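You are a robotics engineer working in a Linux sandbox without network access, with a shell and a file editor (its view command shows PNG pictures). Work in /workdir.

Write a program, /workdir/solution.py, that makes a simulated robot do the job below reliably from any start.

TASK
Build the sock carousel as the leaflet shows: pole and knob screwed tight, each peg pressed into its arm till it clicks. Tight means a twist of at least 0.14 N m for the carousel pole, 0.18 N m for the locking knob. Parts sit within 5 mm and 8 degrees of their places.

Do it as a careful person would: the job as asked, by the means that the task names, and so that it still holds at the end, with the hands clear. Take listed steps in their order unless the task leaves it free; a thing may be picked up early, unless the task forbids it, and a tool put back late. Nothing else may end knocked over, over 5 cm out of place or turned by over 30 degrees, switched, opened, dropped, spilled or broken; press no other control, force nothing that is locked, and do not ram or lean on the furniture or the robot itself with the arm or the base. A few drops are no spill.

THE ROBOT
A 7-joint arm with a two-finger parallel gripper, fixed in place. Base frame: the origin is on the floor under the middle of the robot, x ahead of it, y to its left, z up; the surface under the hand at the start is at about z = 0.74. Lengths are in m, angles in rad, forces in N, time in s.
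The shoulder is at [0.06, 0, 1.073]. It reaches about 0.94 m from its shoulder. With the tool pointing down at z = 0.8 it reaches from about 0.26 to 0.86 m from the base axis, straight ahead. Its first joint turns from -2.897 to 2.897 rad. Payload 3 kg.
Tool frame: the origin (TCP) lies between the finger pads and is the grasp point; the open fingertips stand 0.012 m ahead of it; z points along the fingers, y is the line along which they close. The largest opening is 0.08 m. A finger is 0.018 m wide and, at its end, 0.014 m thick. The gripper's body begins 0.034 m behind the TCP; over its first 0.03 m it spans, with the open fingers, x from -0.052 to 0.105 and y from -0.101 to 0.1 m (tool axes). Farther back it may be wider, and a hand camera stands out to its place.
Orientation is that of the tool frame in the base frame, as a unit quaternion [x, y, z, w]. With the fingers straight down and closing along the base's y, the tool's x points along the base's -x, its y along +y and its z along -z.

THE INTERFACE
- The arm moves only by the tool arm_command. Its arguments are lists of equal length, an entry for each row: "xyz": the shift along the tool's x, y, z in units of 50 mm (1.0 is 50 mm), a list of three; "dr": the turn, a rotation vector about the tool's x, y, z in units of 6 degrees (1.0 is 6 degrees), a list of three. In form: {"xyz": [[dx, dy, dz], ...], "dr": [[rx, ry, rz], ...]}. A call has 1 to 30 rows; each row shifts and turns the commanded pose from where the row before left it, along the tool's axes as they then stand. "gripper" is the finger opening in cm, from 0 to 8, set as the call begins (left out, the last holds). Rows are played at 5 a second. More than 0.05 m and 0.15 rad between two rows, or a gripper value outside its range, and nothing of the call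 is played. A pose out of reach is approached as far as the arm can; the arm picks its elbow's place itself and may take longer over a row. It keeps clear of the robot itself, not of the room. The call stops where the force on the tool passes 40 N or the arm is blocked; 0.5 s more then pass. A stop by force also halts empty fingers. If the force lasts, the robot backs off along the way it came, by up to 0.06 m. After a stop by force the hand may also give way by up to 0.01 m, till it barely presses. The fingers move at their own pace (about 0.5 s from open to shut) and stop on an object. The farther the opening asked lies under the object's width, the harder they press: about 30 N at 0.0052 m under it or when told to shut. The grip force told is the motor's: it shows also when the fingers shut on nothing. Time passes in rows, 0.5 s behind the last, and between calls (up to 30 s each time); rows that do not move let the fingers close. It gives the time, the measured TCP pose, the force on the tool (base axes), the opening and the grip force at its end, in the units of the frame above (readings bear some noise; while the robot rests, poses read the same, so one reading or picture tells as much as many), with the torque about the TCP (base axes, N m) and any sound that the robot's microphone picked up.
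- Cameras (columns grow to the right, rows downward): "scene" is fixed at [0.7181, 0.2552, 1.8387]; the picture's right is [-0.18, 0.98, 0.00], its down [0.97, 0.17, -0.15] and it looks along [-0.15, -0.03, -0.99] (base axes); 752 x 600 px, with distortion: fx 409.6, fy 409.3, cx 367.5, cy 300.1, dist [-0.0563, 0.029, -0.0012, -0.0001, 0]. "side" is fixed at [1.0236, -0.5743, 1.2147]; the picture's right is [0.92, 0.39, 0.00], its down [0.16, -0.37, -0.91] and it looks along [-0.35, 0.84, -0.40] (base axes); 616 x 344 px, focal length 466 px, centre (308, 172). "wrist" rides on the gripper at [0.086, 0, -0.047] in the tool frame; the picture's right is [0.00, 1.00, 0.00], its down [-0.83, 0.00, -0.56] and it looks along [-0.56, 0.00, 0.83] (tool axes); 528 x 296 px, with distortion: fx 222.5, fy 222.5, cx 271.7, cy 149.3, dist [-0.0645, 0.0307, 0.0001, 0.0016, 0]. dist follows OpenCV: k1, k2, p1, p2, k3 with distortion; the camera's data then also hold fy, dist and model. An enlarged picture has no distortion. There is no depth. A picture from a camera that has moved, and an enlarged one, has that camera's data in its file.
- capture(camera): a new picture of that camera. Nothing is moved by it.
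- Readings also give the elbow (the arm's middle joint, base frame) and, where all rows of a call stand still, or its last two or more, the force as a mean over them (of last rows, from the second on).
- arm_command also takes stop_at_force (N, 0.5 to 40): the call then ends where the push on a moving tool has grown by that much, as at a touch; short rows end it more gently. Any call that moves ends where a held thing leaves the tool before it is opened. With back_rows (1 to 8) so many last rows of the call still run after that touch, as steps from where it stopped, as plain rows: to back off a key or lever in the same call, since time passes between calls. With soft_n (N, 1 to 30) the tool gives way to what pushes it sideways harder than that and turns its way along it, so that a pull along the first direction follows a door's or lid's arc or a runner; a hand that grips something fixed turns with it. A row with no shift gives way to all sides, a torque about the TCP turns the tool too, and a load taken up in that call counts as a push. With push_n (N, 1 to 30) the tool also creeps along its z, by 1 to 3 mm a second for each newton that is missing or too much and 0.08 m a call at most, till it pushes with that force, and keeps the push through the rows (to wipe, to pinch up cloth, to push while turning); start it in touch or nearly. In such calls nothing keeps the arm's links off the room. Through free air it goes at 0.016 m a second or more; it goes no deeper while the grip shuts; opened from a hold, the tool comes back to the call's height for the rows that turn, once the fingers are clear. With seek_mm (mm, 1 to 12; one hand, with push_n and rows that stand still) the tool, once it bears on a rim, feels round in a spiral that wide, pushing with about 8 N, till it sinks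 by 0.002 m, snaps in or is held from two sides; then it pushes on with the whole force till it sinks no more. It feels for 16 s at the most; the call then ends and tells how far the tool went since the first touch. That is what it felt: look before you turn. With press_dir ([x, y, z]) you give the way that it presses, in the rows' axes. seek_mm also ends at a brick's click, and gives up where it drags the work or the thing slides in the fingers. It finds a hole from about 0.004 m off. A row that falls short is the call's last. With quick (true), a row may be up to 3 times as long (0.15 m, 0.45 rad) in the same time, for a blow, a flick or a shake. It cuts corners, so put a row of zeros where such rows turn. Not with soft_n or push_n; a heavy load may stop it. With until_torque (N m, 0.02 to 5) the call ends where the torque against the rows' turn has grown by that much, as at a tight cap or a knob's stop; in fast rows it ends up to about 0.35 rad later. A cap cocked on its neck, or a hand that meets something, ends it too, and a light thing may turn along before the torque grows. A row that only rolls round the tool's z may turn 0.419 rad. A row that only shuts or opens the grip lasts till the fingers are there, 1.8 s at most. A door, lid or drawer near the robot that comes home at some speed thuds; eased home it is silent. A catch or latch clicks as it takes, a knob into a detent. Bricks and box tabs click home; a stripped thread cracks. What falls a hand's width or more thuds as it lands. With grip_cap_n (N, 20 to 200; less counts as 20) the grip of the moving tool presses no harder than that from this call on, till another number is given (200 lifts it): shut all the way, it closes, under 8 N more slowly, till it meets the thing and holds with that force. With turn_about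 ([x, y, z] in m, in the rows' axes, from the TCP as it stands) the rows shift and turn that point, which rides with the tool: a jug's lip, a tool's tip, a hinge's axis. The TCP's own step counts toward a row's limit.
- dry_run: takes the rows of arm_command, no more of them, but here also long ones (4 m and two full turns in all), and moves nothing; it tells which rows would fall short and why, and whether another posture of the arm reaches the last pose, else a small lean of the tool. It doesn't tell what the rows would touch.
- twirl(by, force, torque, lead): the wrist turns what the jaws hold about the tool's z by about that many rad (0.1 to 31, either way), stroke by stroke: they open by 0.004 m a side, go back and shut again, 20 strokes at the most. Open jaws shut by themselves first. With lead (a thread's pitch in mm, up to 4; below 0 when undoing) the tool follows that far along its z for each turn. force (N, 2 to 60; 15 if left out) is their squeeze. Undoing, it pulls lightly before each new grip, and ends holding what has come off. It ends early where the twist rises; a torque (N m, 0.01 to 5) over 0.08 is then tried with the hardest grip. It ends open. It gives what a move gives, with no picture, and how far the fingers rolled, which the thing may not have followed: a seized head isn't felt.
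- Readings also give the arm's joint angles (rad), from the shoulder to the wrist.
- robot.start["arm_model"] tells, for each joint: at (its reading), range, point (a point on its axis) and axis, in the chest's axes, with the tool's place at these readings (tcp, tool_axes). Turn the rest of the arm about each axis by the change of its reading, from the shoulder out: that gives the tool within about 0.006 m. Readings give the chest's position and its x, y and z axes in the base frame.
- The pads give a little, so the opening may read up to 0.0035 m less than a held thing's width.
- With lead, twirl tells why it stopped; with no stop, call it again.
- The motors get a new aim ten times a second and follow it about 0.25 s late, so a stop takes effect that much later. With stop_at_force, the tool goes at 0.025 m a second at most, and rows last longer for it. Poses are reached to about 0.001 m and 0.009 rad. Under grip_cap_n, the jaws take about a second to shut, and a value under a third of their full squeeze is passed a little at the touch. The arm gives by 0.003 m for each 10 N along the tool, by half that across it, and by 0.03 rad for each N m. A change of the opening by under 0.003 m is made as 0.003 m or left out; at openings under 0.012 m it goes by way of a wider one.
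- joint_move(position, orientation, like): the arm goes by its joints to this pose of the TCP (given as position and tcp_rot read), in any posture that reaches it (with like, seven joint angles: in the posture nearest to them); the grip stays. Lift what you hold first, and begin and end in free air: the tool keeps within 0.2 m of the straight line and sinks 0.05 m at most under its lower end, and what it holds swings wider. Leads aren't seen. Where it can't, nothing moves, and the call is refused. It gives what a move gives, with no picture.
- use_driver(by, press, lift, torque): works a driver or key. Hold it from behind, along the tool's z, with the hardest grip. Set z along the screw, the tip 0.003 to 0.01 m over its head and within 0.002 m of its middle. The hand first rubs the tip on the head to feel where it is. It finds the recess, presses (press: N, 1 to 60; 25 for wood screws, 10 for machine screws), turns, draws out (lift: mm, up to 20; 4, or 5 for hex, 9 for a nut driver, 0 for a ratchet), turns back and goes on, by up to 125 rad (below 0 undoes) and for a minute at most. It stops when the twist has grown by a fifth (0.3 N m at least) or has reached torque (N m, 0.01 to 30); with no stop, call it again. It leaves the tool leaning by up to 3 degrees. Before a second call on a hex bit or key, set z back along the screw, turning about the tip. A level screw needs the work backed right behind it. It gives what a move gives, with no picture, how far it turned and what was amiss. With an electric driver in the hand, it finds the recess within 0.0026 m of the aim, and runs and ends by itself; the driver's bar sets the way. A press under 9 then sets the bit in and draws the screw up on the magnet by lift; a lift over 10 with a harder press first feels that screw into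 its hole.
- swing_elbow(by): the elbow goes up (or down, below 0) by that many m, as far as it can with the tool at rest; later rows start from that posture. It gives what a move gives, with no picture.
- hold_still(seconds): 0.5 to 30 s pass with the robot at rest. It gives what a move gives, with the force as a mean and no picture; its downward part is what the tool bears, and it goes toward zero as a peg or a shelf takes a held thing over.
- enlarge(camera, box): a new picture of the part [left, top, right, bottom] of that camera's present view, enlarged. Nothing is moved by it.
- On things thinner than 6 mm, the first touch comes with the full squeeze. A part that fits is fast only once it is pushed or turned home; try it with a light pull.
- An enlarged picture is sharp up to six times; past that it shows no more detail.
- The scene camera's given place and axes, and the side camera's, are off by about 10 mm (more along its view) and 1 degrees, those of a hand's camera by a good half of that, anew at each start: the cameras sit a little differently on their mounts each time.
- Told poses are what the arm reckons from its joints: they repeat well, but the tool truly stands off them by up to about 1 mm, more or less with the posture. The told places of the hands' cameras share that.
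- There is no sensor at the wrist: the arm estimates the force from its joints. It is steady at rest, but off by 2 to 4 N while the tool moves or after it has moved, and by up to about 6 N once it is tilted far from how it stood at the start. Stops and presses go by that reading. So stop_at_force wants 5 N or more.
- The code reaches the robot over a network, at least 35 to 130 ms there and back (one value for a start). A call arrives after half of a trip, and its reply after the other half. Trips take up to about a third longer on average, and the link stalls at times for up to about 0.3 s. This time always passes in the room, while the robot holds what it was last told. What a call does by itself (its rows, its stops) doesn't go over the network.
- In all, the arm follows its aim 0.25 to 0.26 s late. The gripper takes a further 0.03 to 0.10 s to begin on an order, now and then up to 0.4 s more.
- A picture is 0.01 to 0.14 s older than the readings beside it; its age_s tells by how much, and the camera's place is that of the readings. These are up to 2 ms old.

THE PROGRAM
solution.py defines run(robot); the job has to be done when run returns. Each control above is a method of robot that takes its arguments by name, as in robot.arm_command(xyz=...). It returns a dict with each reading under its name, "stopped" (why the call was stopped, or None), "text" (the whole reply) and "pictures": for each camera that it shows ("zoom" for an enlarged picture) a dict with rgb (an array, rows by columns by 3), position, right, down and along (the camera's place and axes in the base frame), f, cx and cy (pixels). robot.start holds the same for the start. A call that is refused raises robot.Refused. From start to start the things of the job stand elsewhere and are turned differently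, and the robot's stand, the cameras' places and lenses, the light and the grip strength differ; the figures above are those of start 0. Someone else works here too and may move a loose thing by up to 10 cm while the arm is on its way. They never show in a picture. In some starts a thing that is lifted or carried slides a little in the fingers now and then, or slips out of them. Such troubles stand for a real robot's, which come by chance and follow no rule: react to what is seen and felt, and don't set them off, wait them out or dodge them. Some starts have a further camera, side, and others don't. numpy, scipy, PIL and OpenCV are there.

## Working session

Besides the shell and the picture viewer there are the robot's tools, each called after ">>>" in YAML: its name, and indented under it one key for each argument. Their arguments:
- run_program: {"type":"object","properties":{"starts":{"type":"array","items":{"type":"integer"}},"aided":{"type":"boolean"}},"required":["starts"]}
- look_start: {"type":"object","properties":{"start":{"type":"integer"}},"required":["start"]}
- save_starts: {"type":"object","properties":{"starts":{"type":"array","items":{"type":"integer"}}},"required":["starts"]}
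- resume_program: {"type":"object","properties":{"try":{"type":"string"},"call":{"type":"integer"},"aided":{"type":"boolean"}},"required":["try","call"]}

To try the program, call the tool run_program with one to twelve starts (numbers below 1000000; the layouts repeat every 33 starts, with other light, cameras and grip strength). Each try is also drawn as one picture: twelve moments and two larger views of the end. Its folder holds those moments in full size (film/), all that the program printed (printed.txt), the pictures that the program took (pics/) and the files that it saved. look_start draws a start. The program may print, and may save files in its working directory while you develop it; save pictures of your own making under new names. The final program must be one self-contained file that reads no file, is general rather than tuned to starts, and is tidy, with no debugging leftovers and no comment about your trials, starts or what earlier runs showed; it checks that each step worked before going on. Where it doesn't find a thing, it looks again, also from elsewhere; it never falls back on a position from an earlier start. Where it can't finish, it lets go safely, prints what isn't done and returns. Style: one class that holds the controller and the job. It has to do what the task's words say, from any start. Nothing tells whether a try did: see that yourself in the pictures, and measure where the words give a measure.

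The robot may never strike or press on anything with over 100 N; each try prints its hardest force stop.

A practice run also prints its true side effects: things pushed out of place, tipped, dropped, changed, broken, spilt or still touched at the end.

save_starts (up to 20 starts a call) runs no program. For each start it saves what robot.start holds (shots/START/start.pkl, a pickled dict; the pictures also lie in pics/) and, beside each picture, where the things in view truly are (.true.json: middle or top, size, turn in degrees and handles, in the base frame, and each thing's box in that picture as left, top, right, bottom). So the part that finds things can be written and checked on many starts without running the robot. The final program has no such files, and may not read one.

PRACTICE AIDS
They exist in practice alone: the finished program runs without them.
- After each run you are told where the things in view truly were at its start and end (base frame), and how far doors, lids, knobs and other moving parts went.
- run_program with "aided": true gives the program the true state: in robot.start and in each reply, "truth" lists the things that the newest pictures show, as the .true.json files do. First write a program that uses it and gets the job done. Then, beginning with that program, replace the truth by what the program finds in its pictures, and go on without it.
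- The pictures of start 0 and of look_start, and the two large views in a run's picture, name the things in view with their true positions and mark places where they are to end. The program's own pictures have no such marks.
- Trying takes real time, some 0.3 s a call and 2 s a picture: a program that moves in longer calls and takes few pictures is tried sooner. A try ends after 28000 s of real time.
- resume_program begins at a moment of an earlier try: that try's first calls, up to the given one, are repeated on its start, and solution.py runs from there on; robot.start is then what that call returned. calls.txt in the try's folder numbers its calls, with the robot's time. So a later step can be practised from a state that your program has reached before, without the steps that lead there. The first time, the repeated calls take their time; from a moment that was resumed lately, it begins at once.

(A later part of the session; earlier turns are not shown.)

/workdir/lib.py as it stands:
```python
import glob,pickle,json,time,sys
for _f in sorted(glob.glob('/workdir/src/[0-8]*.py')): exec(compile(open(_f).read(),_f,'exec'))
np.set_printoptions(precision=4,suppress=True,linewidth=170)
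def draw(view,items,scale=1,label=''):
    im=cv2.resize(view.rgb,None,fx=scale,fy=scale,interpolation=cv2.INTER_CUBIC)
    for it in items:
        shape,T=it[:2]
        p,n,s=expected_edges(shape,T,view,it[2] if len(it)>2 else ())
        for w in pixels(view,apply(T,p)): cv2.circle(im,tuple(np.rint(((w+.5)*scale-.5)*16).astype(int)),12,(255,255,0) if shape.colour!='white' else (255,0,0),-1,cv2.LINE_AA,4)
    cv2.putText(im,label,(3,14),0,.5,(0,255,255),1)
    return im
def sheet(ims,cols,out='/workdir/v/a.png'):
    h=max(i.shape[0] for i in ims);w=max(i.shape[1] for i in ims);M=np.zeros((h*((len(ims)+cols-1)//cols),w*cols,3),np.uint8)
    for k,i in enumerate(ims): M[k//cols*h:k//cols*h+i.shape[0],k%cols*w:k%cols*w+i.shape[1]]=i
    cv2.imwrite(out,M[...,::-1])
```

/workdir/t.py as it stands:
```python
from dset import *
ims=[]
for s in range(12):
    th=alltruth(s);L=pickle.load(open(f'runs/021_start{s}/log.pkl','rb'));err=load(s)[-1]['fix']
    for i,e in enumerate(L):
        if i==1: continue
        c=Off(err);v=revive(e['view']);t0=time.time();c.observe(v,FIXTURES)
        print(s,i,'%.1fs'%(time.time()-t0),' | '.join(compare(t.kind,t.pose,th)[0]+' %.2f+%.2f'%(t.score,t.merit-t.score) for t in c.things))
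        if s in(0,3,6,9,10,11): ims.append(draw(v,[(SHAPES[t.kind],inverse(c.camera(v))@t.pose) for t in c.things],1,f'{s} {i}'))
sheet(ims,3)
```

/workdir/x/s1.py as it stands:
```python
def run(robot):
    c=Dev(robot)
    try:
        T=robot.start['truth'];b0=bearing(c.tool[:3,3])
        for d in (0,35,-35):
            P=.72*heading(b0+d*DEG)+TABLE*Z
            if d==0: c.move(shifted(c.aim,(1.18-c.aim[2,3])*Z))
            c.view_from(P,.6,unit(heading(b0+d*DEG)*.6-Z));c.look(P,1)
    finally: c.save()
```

```bash
cd /workdir; ls; wc -l src/* x/dev.py x/s1.py lib.py dset.py t.py; cat mk.sh; cat src/00_head.py src/10_geom.py src/20_kin.py
```

```text
data
dims.py
dset.py
lib.py
mk.sh
mont.py
ortho.py
pics
rect.py
runs
shots
show.py
showlog.py
solution.py
src
start0
summ.py
t.py
t2.py
v
x
   19 src/00_head.py
   77 src/10_geom.py
   67 src/20_kin.py
  112 src/30_shapes.py
  199 src/40_vision.py
  126 src/45_spot.py
   58 src/47_hand.py
  314 src/50_robot.py
   39 x/dev.py
    9 x/s1.py
   15 lib.py
   37 dset.py
   10 t.py
 1082 total
#!/bin/bash
cd /workdir; cat src/[0-8]*.py x/dev.py "$@" > solution.py
"""Builds the sock carousel: pole, hub, five arms, knob, five pegs.

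Parts are found by their colours and measured by fitting their shapes to the edges in the pictures.
Grasps are chosen by a search that checks reach and clearance; every step is checked before the next.
"""
import itertools
from types import SimpleNamespace as Record

import cv2
import numpy as np
from scipy.spatial import ConvexHull, cKDTree
from scipy.spatial.transform import Rotation

MM = 0.001
DEG = np.pi / 180
X, Y, Z = np.eye(3)
TABLE = 0.74
TRAY_FLOOR = TABLE + 4 * MM


# ---------------------------------------------------------------- poses

def pose(position=(0, 0, 0), rotation=None):
    T = np.eye(4)
    T[:3, 3] = position
    if rotation is not None:
        T[:3, :3] = rotation
    return T


def inverse(T):
    return pose(-T[:3, :3].T @ T[:3, 3], T[:3, :3].T)


def apply(T, points):
    return np.asarray(points) @ T[:3, :3].T + T[:3, 3]


def turn(rotation_vector):
    return Rotation.from_rotvec(rotation_vector).as_matrix()


def turn_between(A, B):
    """The rotation vector that takes pose A's axes to pose B's, in A's axes."""
    return Rotation.from_matrix(A[:3, :3].T @ B[:3, :3]).as_rotvec()


def about_z(angle):
    angle = np.asarray(angle, float)
    R = np.zeros(angle.shape + (3, 3))
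    R[..., 0, 0] = R[..., 1, 1] = np.cos(angle)
    R[..., 1, 0] = np.sin(angle)
    R[..., 0, 1] = -R[..., 1, 0]
    R[..., 2, 2] = 1
    return R


def unit(vector):
    vector = np.asarray(vector, float)
    return vector / np.maximum(np.linalg.norm(vector, axis=-1, keepdims=True), 1e-12)


def heading(angle):
    return np.array([np.cos(angle), np.sin(angle), 0.0])


def bearing(vector):
    return np.arctan2(vector[1], vector[0])


def wrapped(angle, period=2 * np.pi):
    return (angle + period / 2) % period - period / 2


def angle_between(a, b):
    return np.arccos(np.clip(unit(a) @ unit(b), -1, 1))


def least_turn(a, b):
    """The smallest rotation that takes direction a to direction b."""
    return turn(unit(np.cross(a, b)) * angle_between(a, b))


def shifted(T, shift):
    return pose(T[:3, 3] + shift, T[:3, :3])


def nudged(T, step):
    """T moved by step: a shift and a turn, both in T's own axes."""
    return T @ pose(step[:3], turn(step[3:6]))


def facing_down(azimuth, pitch=0.0, roll=0.0):
    """Tool axes with x towards azimuth; a positive pitch swings the fingers that way."""
    return about_z(azimuth) @ np.diag([1.0, -1.0, -1.0]) @ turn(pitch * Y) @ turn(roll * X)


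# ---------------------------------------------------------------- the arm's kinematics

SHOULDER = np.array([0.06, 0.0, 1.073])
LINKS = [(0, 0, 0), (0, 0, -90), (0, 0.316, 90), (0.0825, 0, 90), (-0.0825, 0.384, -90), (0, 0, 90), (0.088, 0.207, 90)]
TWISTS = [turn(twist * DEG * X) for _, _, twist in LINKS]
JOINT_LOW = np.array([-2.862, -1.728, -2.862, 0.105, -2.862, -0.576, -3.648])
JOINT_HIGH = np.array([2.862, 1.728, 2.862, 3.037, 2.862, 3.124, 2.077])


def link_frames(joints):
    """Origin and axes of each link, the last being the tool's, for one or many postures."""
    angles = np.asarray(joints) * (1, 1, 1, -1, 1, -1, 1) + (0, 0, 0, 0, 0, np.pi, np.pi)
    p, R, frames = SHOULDER, np.eye(3), []
    for k, (a, d, _) in enumerate(LINKS):
        p = p + R[..., 0] * a
        R = R @ TWISTS[k] @ about_z(angles[..., k])
        p = p + R[..., 2] * d
        frames.append((p, R))
    return frames


def postures(tools, count=48):
    """Elbow-up joint angles for each tool pose, over a sweep of the last joint; NaN where there are none."""
    R, p = tools[:, None, :3, :3], tools[:, None, :3, 3]
    q7 = np.linspace(JOINT_LOW[6], JOINT_HIGH[6], count)
    R6 = R @ about_z(-q7 - np.pi) @ TWISTS[6].T
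    back = np.einsum('...ji,...j->...i', R6, SHOULDER - (p - 0.207 * R[..., 2] - 0.088 * R6[..., 0]))
    upper, fore = np.hypot(0.316, 0.0825), np.hypot(0.384, 0.0825)
    solutions = []
    with np.errstate(invalid='ignore'):
        q4 = np.arccos(((back ** 2).sum(-1) - upper ** 2 - fore ** 2) / (2 * upper * fore))
        q4 = q4 + np.arctan2(0.0825, 0.316) + np.arctan2(0.0825, 0.384)
        R34 = TWISTS[3] @ about_z(-q4)
        in_forearm = np.array([-0.0825, 0, -0.316]) @ R34 - (-0.0825, 0.384, 0)
        swing = np.arcsin(in_forearm[..., 1] / np.hypot(back[..., 0], back[..., 1]))
        for bend in (swing, np.pi - swing):
            bend = bend - np.arctan2(back[..., 1], back[..., 0])
            R56 = TWISTS[5] @ about_z(bend)
            v = np.einsum('...ij,...j->...i', R56, back) * np.sign(in_forearm[..., :1])
            q5 = np.arctan2(-v[..., 1], v[..., 0])
            R3 = R6 @ np.swapaxes(R34 @ TWISTS[4] @ about_z(q5) @ R56, -1, -2)
            for s in (1, -1):
                solutions.append(np.stack([
                    np.arctan2(s * R3[..., 1, 2], s * R3[..., 0, 2]), s * np.arccos(np.clip(R3[..., 2, 2], -1, 1)),
                    np.arctan2(s * R3[..., 2, 1], -s * R3[..., 2, 0]), q4, q5,
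                    wrapped(np.pi - bend - 1.3) + 1.3, q7 + 0 * q4], -1))
    return np.concatenate(solutions, 1)


def strain(joints):
    """How awkward postures are: near a stop or full stretch, or with the elbow swung out. Infinite if unfit."""
    room = np.minimum(joints - JOINT_LOW, JOINT_HIGH - joints)
    swing = joints[..., 2] * np.minimum(1, 0.4 + np.abs(joints[..., 1]))
    cost = (swing ** 2 + 0.15 * joints[..., 4] ** 2 + 30 * (np.maximum(0.3 - room, 0) ** 2).sum(-1)
            + 12 * np.maximum(0.9 - joints[..., 3], 0) ** 2)
    fit = (room.min(-1) > 0.04) & (np.abs(joints[..., 2]) < 1.5) & (joints[..., 3] > 0.55)
    return np.where(fit, cost, np.inf)


def best_postures(tools, count=96):
    """The easiest posture for each tool pose, and its strain."""
    options = postures(np.asarray(tools).reshape(-1, 4, 4), count)
    cost = strain(options)
    pick = np.arange(len(cost)), cost.argmin(1)
    return options[pick], cost[pick]
```

```bash
cd /workdir; cat src/30_shapes.py src/40_vision.py
```

```text
# ---------------------------------------------------------------- shapes (given in mm, kept in m)

def circle(radius, z, centre=(0, 0), count=40):
    a = np.arange(count) * 2 * np.pi / count
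    return np.stack([centre[0] + radius * np.cos(a), centre[1] + radius * np.sin(a), np.full(count, z)], 1)


def lathe(*profile, centre=(0, 0), count=40):
    return np.vstack([circle(radius, z, centre, count) for radius, z in profile])


def block(x, y, z):
    return np.array(list(itertools.product(x, y, z)), float)


def rim(points, closed=True):
    """Sharp edges round a face that looks up, the face lying to the left of their way."""
    points = np.array(points, float)
    edges = np.stack([points, np.roll(points, -1, 0)], 1)
    return edges if closed else edges[:-1]


def make_shape(colour, solids, rims=(), outlined=True, spacing=3.0, floor=-np.inf):
    """A body as a union of convex solids, with a cloud of points on its surface above floor."""
    pieces, cloud = [], []
    for points in solids:
        hull = ConvexHull(points * MM)
        faces = np.unique(hull.equations.round(6), axis=0)
        corners = hull.points[hull.vertices]
        middle = corners.mean(0)
        pieces.append(Record(corners=corners, faces=faces, middle=middle,
                             radius=np.linalg.norm(corners - middle, axis=1).max()))
        for a, b, c in hull.points[hull.simplices]:
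            n = int(max(np.linalg.norm(e) for e in (a - b, b - c, c - a)) / (0.7 * spacing * MM)) + 1
            i, j = np.triu_indices(n + 1)
            cloud.append(a + np.outer(i / n, b - a) + np.outer(1 - j / n, c - a))
    cloud = np.vstack(cloud)
    cloud = cloud[cloud[:, 2] > floor * MM]
    cloud = cloud[np.unique(np.floor(cloud / (spacing * MM)), axis=0, return_index=True)[1]]
    return Record(colour=colour, pieces=pieces, cloud=cloud, outlined=outlined,
                  corners=np.vstack([piece.corners for piece in pieces]),
                  rims=np.vstack(rims) * MM if len(rims) else np.zeros((0, 2, 3)))


def hub_shape():
    top = []
    slot = [(31.78, -3.76), (25.1, -3.76), (25.1, -7.25), (14.6, -7.25), (14.6, 7.25), (25.1, 7.25), (25.1, 3.76)]
    arc = [(32 * np.cos(a), 32 * np.sin(a)) for a in np.linspace(6.75, 65.25, 13)[:-1] * DEG]
    for k in range(5):
        top += [about_z(k * 72 * DEG) @ (x, y, 27) for x, y in slot + arc]
    return make_shape('blue', [lathe((32, 0), (32, 27)), lathe((12, 27), (12, 39), (11, 40))],
                      [rim(top), rim(circle(6.22, 40)[::-1]), rim(circle(11.05, 40))], outlined=False)


def arm_shape():
    """The arm's origin lies on the hub's axis, level with the arm's underside."""
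    ring = circle(13.6, 10, (RING_RADIUS / MM, 0))
    web = np.vstack([block((24.7, 49.5), (-3.5, 3.5), (0, 22)), block((125,), (-3.5, 3.5), (0, 10))])
    side = [(24.7, 6.9, 22), (24.7, 3.5, 22), (49.5, 3.5, 22), (124, 3.5, 10.2)]
    top = side[::-1] + [(15, 6.9, 22), (15, -6.9, 22)] + [(x, -y, z) for x, y, z in side]
    return make_shape('white', [block((15, 24.7), (-6.9, 6.9), (0, 22)), web, np.vstack([ring, ring * (1, 1, 0)])],
                      [rim(top, False), rim(np.roll(ring, -22, 0)[:37], False),
                       rim(circle(8, 10, (RING_RADIUS / MM, 0))[::-1])], outlined=False)


def tray_shape(half_width, with_rack):
    x, y = half_width, 150
    solids = [block((-x, x), (-y, y), (0, 4))]
    for side in (1, -1):
        solids += [block((side * x, side * (x - 3)), (-y, y), (4, 12)), block((-x, x), (side * y, side * (y - 3)), (4, 12))]
    if not with_rack:
        return make_shape('green', solids, floor=4.5)
    near, far = RACK_LINE - 11.8, RACK_LINE + 11.8
    solids += [block((-117, 117), (near, far), (47.5, 54)), lathe((4, 4), (4, 14), centre=(70, 105), count=8)]
    solids += [block((side * 117, side * 113.4), (near, far), (4, 47.5)) for side in (1, -1)]
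    rims = [rim([(-117, near, 54), (117, near, 54), (117, far, 54), (-117, far, 54)])]
    rims += [rim(circle(8, 54, (x, RACK_LINE), 16)[::-1]) for x in RACK_HOLES]
    return make_shape('green', solids, rims, floor=4.5)


def leaflet_shape():
    face = np.vstack([block((-210, 210), (-96.5, -93), (0,)), block((-210, 210), (39, 42.5), (265,))])
    return make_shape('white', [face], spacing=8)


def finger_solids(opening, side):
    """One finger in the tool's axes, for an opening in mm."""
    tip = block((-8.8, 8.8), (0, 14), (-6, 12))
    pad = block((-8.8, 8.8), (0, 9), (-16, -6))
    shank = np.vstack([block((-10.5, 10.5), (7, 15), (-6,)), block((-10.5, 10.5), (13, 26.5), (-24, -35))])
    return [(points + (0, opening / 2, 0)) * (1, side, 1) for points in (tip, pad, shank)]


RING_RADIUS = 137.4 * MM
RACK_LINE, RACK_HOLES = -104.8, (-100, -50, 0, 50, 100)
SHAPES = {
    'arm tray': tray_shape(110, False),
    'peg tray': tray_shape(124.6, True),
    'leaflet': leaflet_shape(),
    'foot': make_shape('white', [lathe((80, 0), (80, 10), (78, 12), (20, 20), count=90), lathe((19, 20), (14.1, 30)),
                                 lathe((4, 30), (4, 41), (3, 42))], [rim(circle(14.1, 30)), rim(circle(3, 42))], spacing=5),
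    'pole': make_shape('white', [lathe((13, 0), (13, 16), (11, 19)), lathe((11, 19), (11, 111)),
                                 lathe((11, 111), (16, 117), (16, 121.3)), lathe((6, 121.3), (6, 161.3)),
                                 lathe((4, 161.3), (4, 171), (3, 172))]),
    'hub': hub_shape(),
    'arm': arm_shape(),
    'knob': make_shape('pink', [lathe((30.3, 0), (30.3, 2.3), (19, 6)), lathe((19, 6), (19, 25.5), (17.2, 28), (9, 31), (1, 32))]),
    'peg': make_shape('pink', [lathe((11, 46.5), (11, 55.8), (10.3, 57), (6, 59.4), (1, 60)), lathe((7.6, 35.5), (7.6, 46.5)),
                               np.vstack([block((-5.8, 5.8), (-4, 4), (10.6, 35.5)), block((-3.6, 3.6), (-4, 4), (0,))])]),
}


# ---------------------------------------------------------------- pictures

def make_view(picture):
    """A picture as a pinhole view, with the pose that the robot tells for its camera."""
    rgb = np.ascontiguousarray(picture['rgb'])
    f, cx, cy = picture['f'], picture['cx'] - 0.5, picture['cy'] - 0.5
    if picture.get('dist') is not None:
        K = np.array([[f, 0, cx], [0, picture.get('fy', f), cy], [0, 0, 1]])
        rgb = cv2.undistort(rgb, K, np.array(picture['dist'], float), None, np.array([[f, 0, cx], [0, f, cy], [0, 0, 1]]))
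    u, _, vt = np.linalg.svd(np.array([picture['right'], picture['down'], picture['along']]).T)
    return Record(rgb=rgb, smooth=cv2.GaussianBlur(rgb.astype(np.float32), (0, 0), 0.8), f=f, centre=np.array([cx, cy]),
                  size=np.array(rgb.shape[1::-1]), told=pose(picture['position'], u @ vt))


def pixels(view, points):
    """Where points, given in the camera's axes, show in the picture."""
    return view.f * points[..., :2] / np.maximum(points[..., 2:], 1e-3) + view.centre


def rays(view, where):
    """The directions, in the camera's axes, in which pixels look."""
    xy = (np.asarray(where, float) - view.centre) / view.f
    return np.concatenate([xy, np.ones(xy.shape[:-1] + (1,))], -1)


def sample(image, where):
    where = where.astype(np.float32)
    return cv2.remap(image, where[..., 0], where[..., 1], cv2.INTER_LINEAR, borderMode=cv2.BORDER_REPLICATE)


def tint(rgb, colour):
    """How strongly colours lean towards pink, blue or green, whatever their brightness."""
    r, g, b = np.moveaxis(np.asarray(rgb, np.float32), -1, 0)
    lean = {'pink': r - g, 'blue': b - r, 'green': g - (r + b) / 2}[colour]
    return lean / (r + g + b + 30)


def first_hit(shape, T, directions):
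    """How far along each ray from the origin the shape at pose T is met (infinite for a miss)."""
    eye = inverse(T)[:3, 3]
    directions = directions @ T[:3, :3]
    units = unit(directions)
    nearest = np.full(len(directions), np.inf)
    for piece in shape.pieces:
        near = np.linalg.norm(np.cross(units, piece.middle - eye), axis=1) < piece.radius
        if near.any():
            height = piece.faces[:, :3] @ eye + piece.faces[:, 3]
            rate = directions[near] @ piece.faces[:, :3].T
            t = -height / np.where(np.abs(rate) < 1e-12, 1e-12, rate)
            enter = np.where(rate < 0, t, -np.inf).max(1)
            leave = np.where(rate >= 0, t, np.inf).min(1)
            nearest[near] = np.minimum(nearest[near], np.where((enter < leave) & (leave > 0), enter, np.inf))
    return nearest


def spread_along(edges, view, T, step):
    """Points every step pixels along edges, with the picture's normals to the right of their way."""
    ends = pixels(view, apply(T, edges))
    way = ends[:, 1] - ends[:, 0]
    lengths = np.minimum(np.linalg.norm(way, axis=1), 3000) + 1e-9
    total = np.cumsum(lengths)
    at = np.arange(step / 2, total[-1], step)
    k = np.searchsorted(total, at)
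    part = 1 - (total[k] - at) / lengths[k]
    return edges[k, 0] + part[:, None] * (edges[k, 1] - edges[k, 0]), unit(way[k]) @ np.array([[0, 1], [-1, 0]])


def expected_edges(shape, T, view, others=(), step=5):
    """Points of the shape (at T in the camera's axes) where the picture should show an edge."""
    points, normals, sharp = [np.zeros((0, 3))], [np.zeros((0, 2))], [np.zeros(0, bool)]
    face_on = inverse(T)[2, 3] > shape.corners[:, 2].max() and len(shape.rims)
    if face_on:
        p, n = spread_along(shape.rims, view, T, step)
        free = first_hit(shape, T, apply(T, p)) > 0.985
        points, normals, sharp = [p[free]], [n[free]], [np.ones(free.sum(), bool)]
    if shape.outlined or not face_on:
        for piece in shape.pieces:
            flat = pixels(view, apply(T, piece.corners)).astype(np.float32)
            loop = piece.corners[cv2.convexHull(flat, clockwise=True, returnPoints=False)[:, 0]]
            p, n = spread_along(rim(loop), view, T, step)
            free = np.isinf(first_hit(shape, T, rays(view, pixels(view, apply(T, p)) + 2 * n)))
            points, normals, sharp = points + [p[free]], normals + [n[free]], sharp + [np.zeros(free.sum(), bool)]
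    points, normals, sharp = np.vstack(points), np.vstack(normals), np.concatenate(sharp)
    seen = apply(T, points)
    where = pixels(view, seen)
    keep = np.all((where > 4) & (where < view.size - 5), axis=1) & (seen[:, 2] > 0.02)
    for other, at in others:
        for offset in (-3, 3):
            if keep.any():
                depth = first_hit(other, at, rays(view, where[keep] + offset * normals[keep]))
                alike = other.colour == shape.colour == 'pink'
                keep[keep] = np.isinf(depth) if alike else depth > seen[keep, 2] - 2 * MM
    return points[keep], normals[keep], sharp[keep]


def edge_profiles(view, where, normals, sharp, colour, reach):
    """How much the picture looks like the expected edge at each pixel's step along the normals."""
    steps = np.arange(-reach - 3, reach + 4)
    line = where[:, None] + steps[None, :, None] * normals[:, None]
    along = 1.2 * normals[:, None, ::-1] * (1, -1)
    colours = sum(sample(view.smooth, line + k * along) for k in (-1, 0, 1)) / 3
    light = colours.mean(-1)
    slope = np.linalg.norm(colours[:, 4:-2] - colours[:, 2:-4], axis=-1)
    wide = np.linalg.norm(colours[:, 6:] - colours[:, :-6], axis=-1)
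    strength = np.maximum(slope - 0.3 * wide, 0) / (light[:, 3:-3] + 40)
    strength = strength / (strength + 0.04)
    darker = np.clip(0.3 + 8 * (light[:, :-6] - light[:, 6:]) / (light[:, 3:-3] + 40), 0, 1)
    if colour == 'white':
        gate = np.where(sharp[:, None], np.maximum(darker, 0.4), 1.0)
    elif colour == 'black':
        gate = 1 - darker
    else:
        lean = tint(colours, colour)
        paler = np.clip((lean[:, :-6] - lean[:, 6:]) / 0.08, 0, 1)
        gate = np.where(sharp[:, None], np.maximum(darker, paler), paler)
    inside = np.all((line[:, 3:-3] > 1) & (line[:, 3:-3] < view.size - 2), axis=-1)
    return strength * gate * inside, slope


def nearest_edges(strength, slope, expected, width):
    """For each profile the offset of the best edge near the expected offset, and its strength."""
    reach = strength.shape[1] // 2
    peak = (slope[:, 1:-1] >= slope[:, :-2]) & (slope[:, 1:-1] > slope[:, 2:])
    offsets = np.arange(-reach + 1, reach)
    score = strength[:, 1:-1] * peak * np.exp(-0.5 * ((offsets - expected[:, None]) / width) ** 2)
    k = score.argmax(1) + 1
    rows = np.arange(len(k))
    a, b, c = slope[rows, k - 1], slope[rows, k], slope[rows, k + 1]
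    fine = np.clip(0.5 * (a - c) / np.minimum(a - 2 * b + c, -1e-6), -0.5, 0.5)
    return k - reach + fine, np.where(score.max(1) > 0.02, strength[rows, k], 0)


def align(sightings, place, sigma, reach, start=None):
    """Finds the parameters at which shapes best fit the edges in their views.

    sightings: (shape, view, things that may hide it) each; place(parameters): each shape's pose in its
    camera's axes; sigma: how far each parameter may be from zero; reach: how far edges are sought, in m.
    """
    sigma = np.asarray(sigma, float)
    x = np.zeros(len(sigma)) if start is None else start / sigma
    chance = np.random.default_rng(0)
    result = Record(values=x * sigma, match=0.0, matches=np.zeros(len(sightings)), count=0, error=sigma)
    for level, span in enumerate((reach, reach / 3, 0, 0)):
        poses = place(x * sigma)
        varied = [place((x + 0.01 * e) * sigma) for e in np.eye(len(x))]
        sets = []
        for k, (shape, view, others) in enumerate(sightings):
            points, normals, sharp = expected_edges(shape, poses[k], view, others)
            if len(points):
                seen = apply(poses[k], points)
                where = pixels(view, seen)
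                scale = view.f / np.median(seen[:, 2])
                steps = int(np.clip(span * scale, 0, 120)) + 5
                J = np.stack([((pixels(view, apply(v[k], points)) - where) * normals).sum(1) / 0.01 for v in varied], 1)
                strength, slope = edge_profiles(view, where, normals, sharp, shape.colour, steps)
                sets.append(Record(k=k, J=J, strength=strength, slope=slope, steps=steps,
                                   slack=np.hypot(0.7, 0.12 * MM * scale)))
        if not sets:
            return result
        dx = vote(sets, x, chance) if span else np.zeros(len(x))
        for width in (3, 2, 1.5, 1.5):
            H, g = np.eye(len(x)), -x
            for s in sets:
                offset, s.found = nearest_edges(s.strength, s.slope, s.J @ dx, 1.5 * width * s.slack)
                s.miss = (offset - s.J @ dx) / s.slack
                weight = 0.2 * s.found / (1 + (s.miss / width) ** 2) ** 2 / s.slack ** 2
                H, g = H + s.J.T @ (weight[:, None] * s.J), g + s.J.T @ (weight * offset)
            dx = np.linalg.solve(H, g)
        x = x + dx
    good = [(np.abs(s.miss) < 2) & (s.found > 0.25) for s in sets]
    for s, hits in zip(sets, good):
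        result.matches[s.k] = hits.mean()
    result.values, result.error = x * sigma, np.sqrt(np.diag(np.linalg.inv(H))) * sigma
    result.match, result.count = np.concatenate(good).mean(), sum(map(len, good))
    return result


def vote(sets, x, chance):
    """The step in the parameters that lays the most points on edges, by a narrowing random search."""
    every = max(1, sum(len(s.J) for s in sets) // 300)
    stiffness = np.eye(len(x)) + sum((s.J / s.steps).T @ (s.J / s.steps) for s in sets) * 5 / sum(len(s.J) for s in sets)
    scatter = np.linalg.cholesky(np.linalg.inv(stiffness)).T
    best = np.zeros((1, len(x)))
    for size in (1.0, 0.5, 0.25, 0.12, 0.06):
        trials = np.vstack([best, best[chance.integers(len(best), size=500)]
                            + size * chance.normal(size=(500, len(x))) @ scatter])
        score, count = np.zeros(len(trials)), 0
        for s in sets:
            blur = max(1, int(0.12 * size * s.steps))
            strength = cv2.dilate(s.strength[::every].astype(np.float32), np.ones((1, 2 * blur - 1), np.uint8))
            strength = cv2.blur(strength, (2 * blur + 1, 1))
            at = np.rint(s.J[::every] @ trials.T).astype(int) + s.steps
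            inside = (at >= 0) & (at <= 2 * s.steps)
            score += (np.take_along_axis(strength, np.clip(at, 0, 2 * s.steps), 1) * inside).sum(0)
            count += len(strength)
        best = trials[np.argsort(0.004 * ((x + trials) ** 2).sum(1) - score / count)[:12]]
    return best[0]
```

```bash
cd /workdir; cat src/45_spot.py src/47_hand.py
```

```text
# ---------------------------------------------------------------- finding things

def ramp(values, low, high):
    return np.clip((values - low) / (high - low), 0, 1)


def evidence(view, kind, scale):
    """Two maps: how much each pixel looks like that kind of thing (0 to 1), and a tone in which it stands out.

    scale is in pixels a metre.
    """
    def morph(image, operation, width):
        size = int(width * scale) // 2 * 2 + 3
        padded = cv2.copyMakeBorder(image, size, size, size, size, cv2.BORDER_REPLICATE)
        return cv2.morphologyEx(padded, operation, np.ones((size, size), np.uint8))[size:-size, size:-size]

    r, g, b = np.moveaxis(view.smooth, -1, 0)
    total, palest, colour = r + g + b + 30, view.smooth.min(-1), SHAPES[kind].colour
    if colour == 'pink':
        sign = ramp((r - g) / total, 0.09, 0.18) * ramp((b - g) / total, -0.04, 0)
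    elif colour == 'blue':
        sign = ramp((b - r) / total, 0.1, 0.2) * ramp((b - g) / total, 0.02, 0.07)
    elif colour == 'green':
        sign = morph(ramp((g - np.maximum(r, b)) / total, 0.04, 0.09), cv2.MORPH_CLOSE, 0.07)
    else:
        grey, light = ramp(palest / (view.smooth.max(-1) + 1), 0.62, 0.76), np.log(r + palest + 40)
        if kind == 'leaflet':
            grey, light = morph(grey, cv2.MORPH_CLOSE, 0.03), morph(light, cv2.MORPH_CLOSE, 0.03)
        ground = morph(light, cv2.MORPH_OPEN, {'leaflet': 0.45, 'foot': 0.19}.get(kind, 0.04))
        return np.stack([grey * ramp(light - ground, 0.08, 0.2), 5 * light], -1)
    return np.stack([sign, sign], -1)


def make_stance(kind, tilt):
    """A way of resting on the ground, with probe points inside the thing and in pairs across its outline."""
    shape, chance = SHAPES[kind], np.random.default_rng(0)
    rotation = turn(np.array(tilt) * DEG)
    inner = []
    for piece in shape.pieces[:1] if shape.colour == 'green' else shape.pieces:
        points = chance.uniform(piece.corners.min(0), piece.corners.max(0), (200000 if kind == 'leaflet' else 4000, 3))
        inner.append(points[(points @ piece.faces[:, :3].T + piece.faces[:, 3]).max(1) < -1.2 * MM])
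    inner = np.vstack(inner)
    step = max(4 * MM, np.ptp(inner, axis=0).max() / 28)
    inner = inner[np.unique(np.floor(inner / step), axis=0, return_index=True)[1]]
    middle = np.append((inner @ rotation.T).mean(0)[:2], (shape.corners @ rotation.T)[:, 2].min())
    rest = pose(-middle, rotation)
    inner = apply(rest, inner)
    edge = inner[chance.integers(len(inner), size=8000)]
    outward = step * unit(chance.normal(size=(8000, 3)) * (1, 1, 0))
    free = cKDTree(inner[:, :2]).query((edge + 1.6 * outward)[:, :2])[0] > 1.2 * step
    edge, outward = edge[free][:60], outward[free][:60]
    is_round = np.ptp(np.linalg.norm(edge[:, :2], axis=1)) < 15 * MM
    yaws = np.arange(-120, -15, 6) if kind == 'leaflet' else np.arange(0, 360, 360 if is_round else 10)
    return Record(rest=rest, step=step, inner=chance.permutation(inner)[:80], yaws=yaws * DEG,
                  pairs=np.vstack([edge - 0.3 * outward, edge + 1.6 * outward]))


def depth_map(view, bodies):
    """How far the nearest of the bodies (shapes posed in the camera's axes) is at each pixel."""
    width, height = view.size
    directions = rays(view, np.stack(np.meshgrid(np.arange(0, width, 2), np.arange(0, height, 2)), -1).reshape(-1, 2))
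    depth = np.full(len(directions), 9.0)
    for shape, T in bodies:
        depth = np.minimum(depth, first_hit(shape, T, directions))
    depth = cv2.resize(depth.reshape((height + 1) // 2, -1), (int(width), int(height)), interpolation=cv2.INTER_NEAREST)
    return cv2.erode(depth, np.ones((3, 3), np.uint8))


def probe(view, maps, depth, points):
    """The maps' values at points (in the camera's axes), and which of them can be seen at all."""
    where = np.rint(pixels(view, points)).astype(int)
    inside = np.all((where >= 0) & (where < view.size), axis=-1)
    column, row = np.moveaxis(np.clip(where, 0, view.size - 1), -1, 0)
    return maps[row, column], inside & (points[..., 2] < depth[row, column] + 8 * MM)


def likeness(view, camera, maps, depth, stance, places):
    """How well a stance explains the evidence at places (x, y, z, yaw), from 0 to 1."""
    def mean(values, seen):
        return (values * seen).sum(1) / (0.75 * seen.sum(1) + 0.25 * seen.shape[1])

    into = inverse(camera)
    axes = (into[:3, :3] @ about_z(places[:, 3])).transpose(0, 2, 1).astype(np.float32)
    points = np.vstack([stance.inner, stance.pairs]).astype(np.float32) @ axes
    found, seen = probe(view, maps, depth, points + apply(into, places[:, :3])[:, None].astype(np.float32))
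    count = len(stance.inner)
    (inside, outside), visible = np.split(found[:, count:, 1], 2, axis=1), np.logical_and(*np.split(seen[:, count:], 2, axis=1))
    return np.sqrt(mean(found[:, :count, 0], seen[:, :count]) * mean(ramp(inside - outside, 0.15, 0.7), visible))


def spot(view, camera, maps, depth, stance, ground, count=5):
    """The likeliest poses of a thing in one stance, with their scores; ground gives the height under points."""
    rows, columns = np.nonzero(((maps[..., 0] > 0.5) & (depth > 0))[::2, ::2])
    ways = rays(view, np.stack([columns, rows], 1) * 2) @ camera[:3, :3].T
    ways = ways[ways[:, 2] < -0.2]
    height = stance.inner[:, 2].mean()
    seeds = camera[:3, 3] + ways * ((TRAY_FLOOR + height - camera[2, 3]) / ways[:, 2:])
    seeds = np.unique(np.rint(seeds / (1.5 * stance.step)), axis=0) * 1.5 * stance.step
    seeds[:, 2] = ground(seeds)
    seeds = seeds[np.isfinite(seeds[:, 2])]
    if not len(seeds):
        return []
    chance = np.random.default_rng(0)
    places = np.vstack([np.column_stack([seeds, bearing(seeds.T) + yaw]) for yaw in stance.yaws])
    scores = np.concatenate([likeness(view, camera, maps, depth, stance, places[k:k + 2000]) for k in range(0, len(places), 2000)])
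    found = []
    for _ in range(count):
        best = places[scores.argmax()]
        near = np.linalg.norm(places[:, :2] - best[:2], axis=1) < 5 * stance.step
        scores[near & (np.abs(wrapped(places[:, 3] - best[3])) < 35 * DEG)] = -1
        for size in (2, 1, 0.5):
            trials = best + size * chance.normal(size=(150, 4)) * (stance.step, stance.step, 0, 4 * DEG)
            trials[0] = best
            trials[:, 2] = ground(trials[:, :3])
            trials = trials[np.isfinite(trials[:, 2])]
            trial_scores = likeness(view, camera, maps, depth, stance, trials)
            best = trials[trial_scores.argmax()]
        found.append((trial_scores.max(), pose(best[:3], about_z(best[3])) @ stance.rest))
    return found


TILTS = {'arm tray': [(0, 0, 0)], 'peg tray': [(0, 0, 0)], 'leaflet': [(0, 0, 0)], 'foot': [(0, 0, 0)],
         'pole': [(0, 0, 0), (0, 88.4, 0)], 'hub': [(0, 0, 0)], 'arm': [(0, 0, 0)], 'knob': [(0, 0, 0)], 'peg': [(0, 82, 0)]}
STANCES = {kind: [make_stance(kind, tilt) for tilt in tilts] for kind, tilts in TILTS.items()}


# ---------------------------------------------------------------- the hand and its grasps

# Boxes (x, x, y, y, z, z in mm) in the tool's axes, mirrored in y. All but the fingers carry a margin.
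PALM = [(-25, 25, -104, 104, -50, -32), (-34, 34, -104, 104, -104, -48), (-54, 0, -20, 20, -88, -38),
        (0, 108, -26, 26, -104, -32), (-50, 50, -50, 50, -240, -104)]
FINGER = [(-8.8, 8.8, 0, 14, -6, 12), (-10.5, 10.5, 0, 20, -15, -6), (-10.5, 10.5, 0, 26.5, -34, -15)]


def hand_boxes(opening):
    limits = np.array(PALM + FINGER, float).reshape(-1, 3, 2) * MM
    limits[len(PALM):, 1] += opening / 2
    return limits.mean(2), (limits[..., 1] - limits[..., 0]) / 2


def hand_distance(points, opening):
    """How near points, given in the tool's axes, come to the hand (below zero inside it, 30 mm at most)."""
    points = np.column_stack([points[:, 0], np.abs(points[:, 1]), points[:, 2]])
    points = points[np.all((points > (-0.085, -1, -0.27)) & (points < (0.14, 0.135, 0.045)), axis=1)]
    middles, halves = hand_boxes(opening)
    beyond = np.abs(points[:, None] - middles) - halves
    return (np.linalg.norm(np.maximum(beyond, 0), axis=2) + np.minimum(beyond.max(2), 0)).min(initial=0.03)


def hand_corners(opening):
    middles, halves = hand_boxes(opening)
    corners = (middles[:, None] + halves[:, None] * block((-1, 1), (-1, 1), (-1, 1))).reshape(-1, 3)
    return np.vstack([corners, corners * (1, -1, 1)])


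def make_grasps(kind, sites):
    """Tool poses in the part's axes that close on a site (point, width, roll of the jaws, cost) and touch nothing else."""
    grasps, azimuths = [], np.arange(0, 360, 180 if kind == 'arm' else 15) * DEG
    for point, width, roll, cost in sites:
        for pitch, back in itertools.product((0, 180) if roll else range(-175, 181, 5), (0, 2.5, 5, 7.5, 9.5)):
            if pitch % 15 and not (kind in ('pole', 'peg') and 35 < abs(pitch) < 70):
                continue
            for azimuth in (azimuths if kind == 'arm' else [0]):
                axes = about_z(azimuth) @ facing_down(0, pitch * DEG, roll * DEG)
                tool = pose((point - back * axes[:, 2]) * MM, axes)
                if hand_distance(apply(inverse(tool), SHAPES[kind].cloud), (width + 2) * MM) > 0.7 * MM:
                    grasps += [(pose(rotation=about_z(a)) @ tool, width * MM, cost + 0.004 * back ** 2)
                               for a in ([0] if kind == 'arm' else azimuths)]
    tools, widths, costs = map(np.array, zip(*grasps))
    return Record(tools=tools, widths=widths, costs=costs)


SITES = {
    'pole': [((0, 0, 152), 12, 0, 0), ((0, 0, 95), 22, 0, 0.2), ((0, 0, 80), 22, 0, 0), ((0, 0, 65), 22, 0, 0),
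             ((0, 0, 45), 22, 0, 0.6), ((0, 0, 137), 12, 0, 0.8)],
    'hub': [((0, 0, 35), 24, 0, 0), ((0, 0, 17), 64, 0, 0.8)],
    'arm': [((50, 0, 14), 7, 0, 0), ((70, 0, 11), 7, 0, 0.7), ((95, 0, 9), 7, 0, 1.2)],
    'knob': [((0, 0, 19), 38, 0, 0)],
    'peg': [((0, 0, 52), 22, 0, 0), ((0, 0, 37), 15.2, 0, 0.9), ((0, 0, 24), 11.6, 0, 1.2), ((0, 0, 12), 11.6, 0, 1.6),
            ((0, 0, 30), 60, 90, 1.6)],
}
GRASPS = {kind: make_grasps(kind, sites) for kind, sites in SITES.items()}
```

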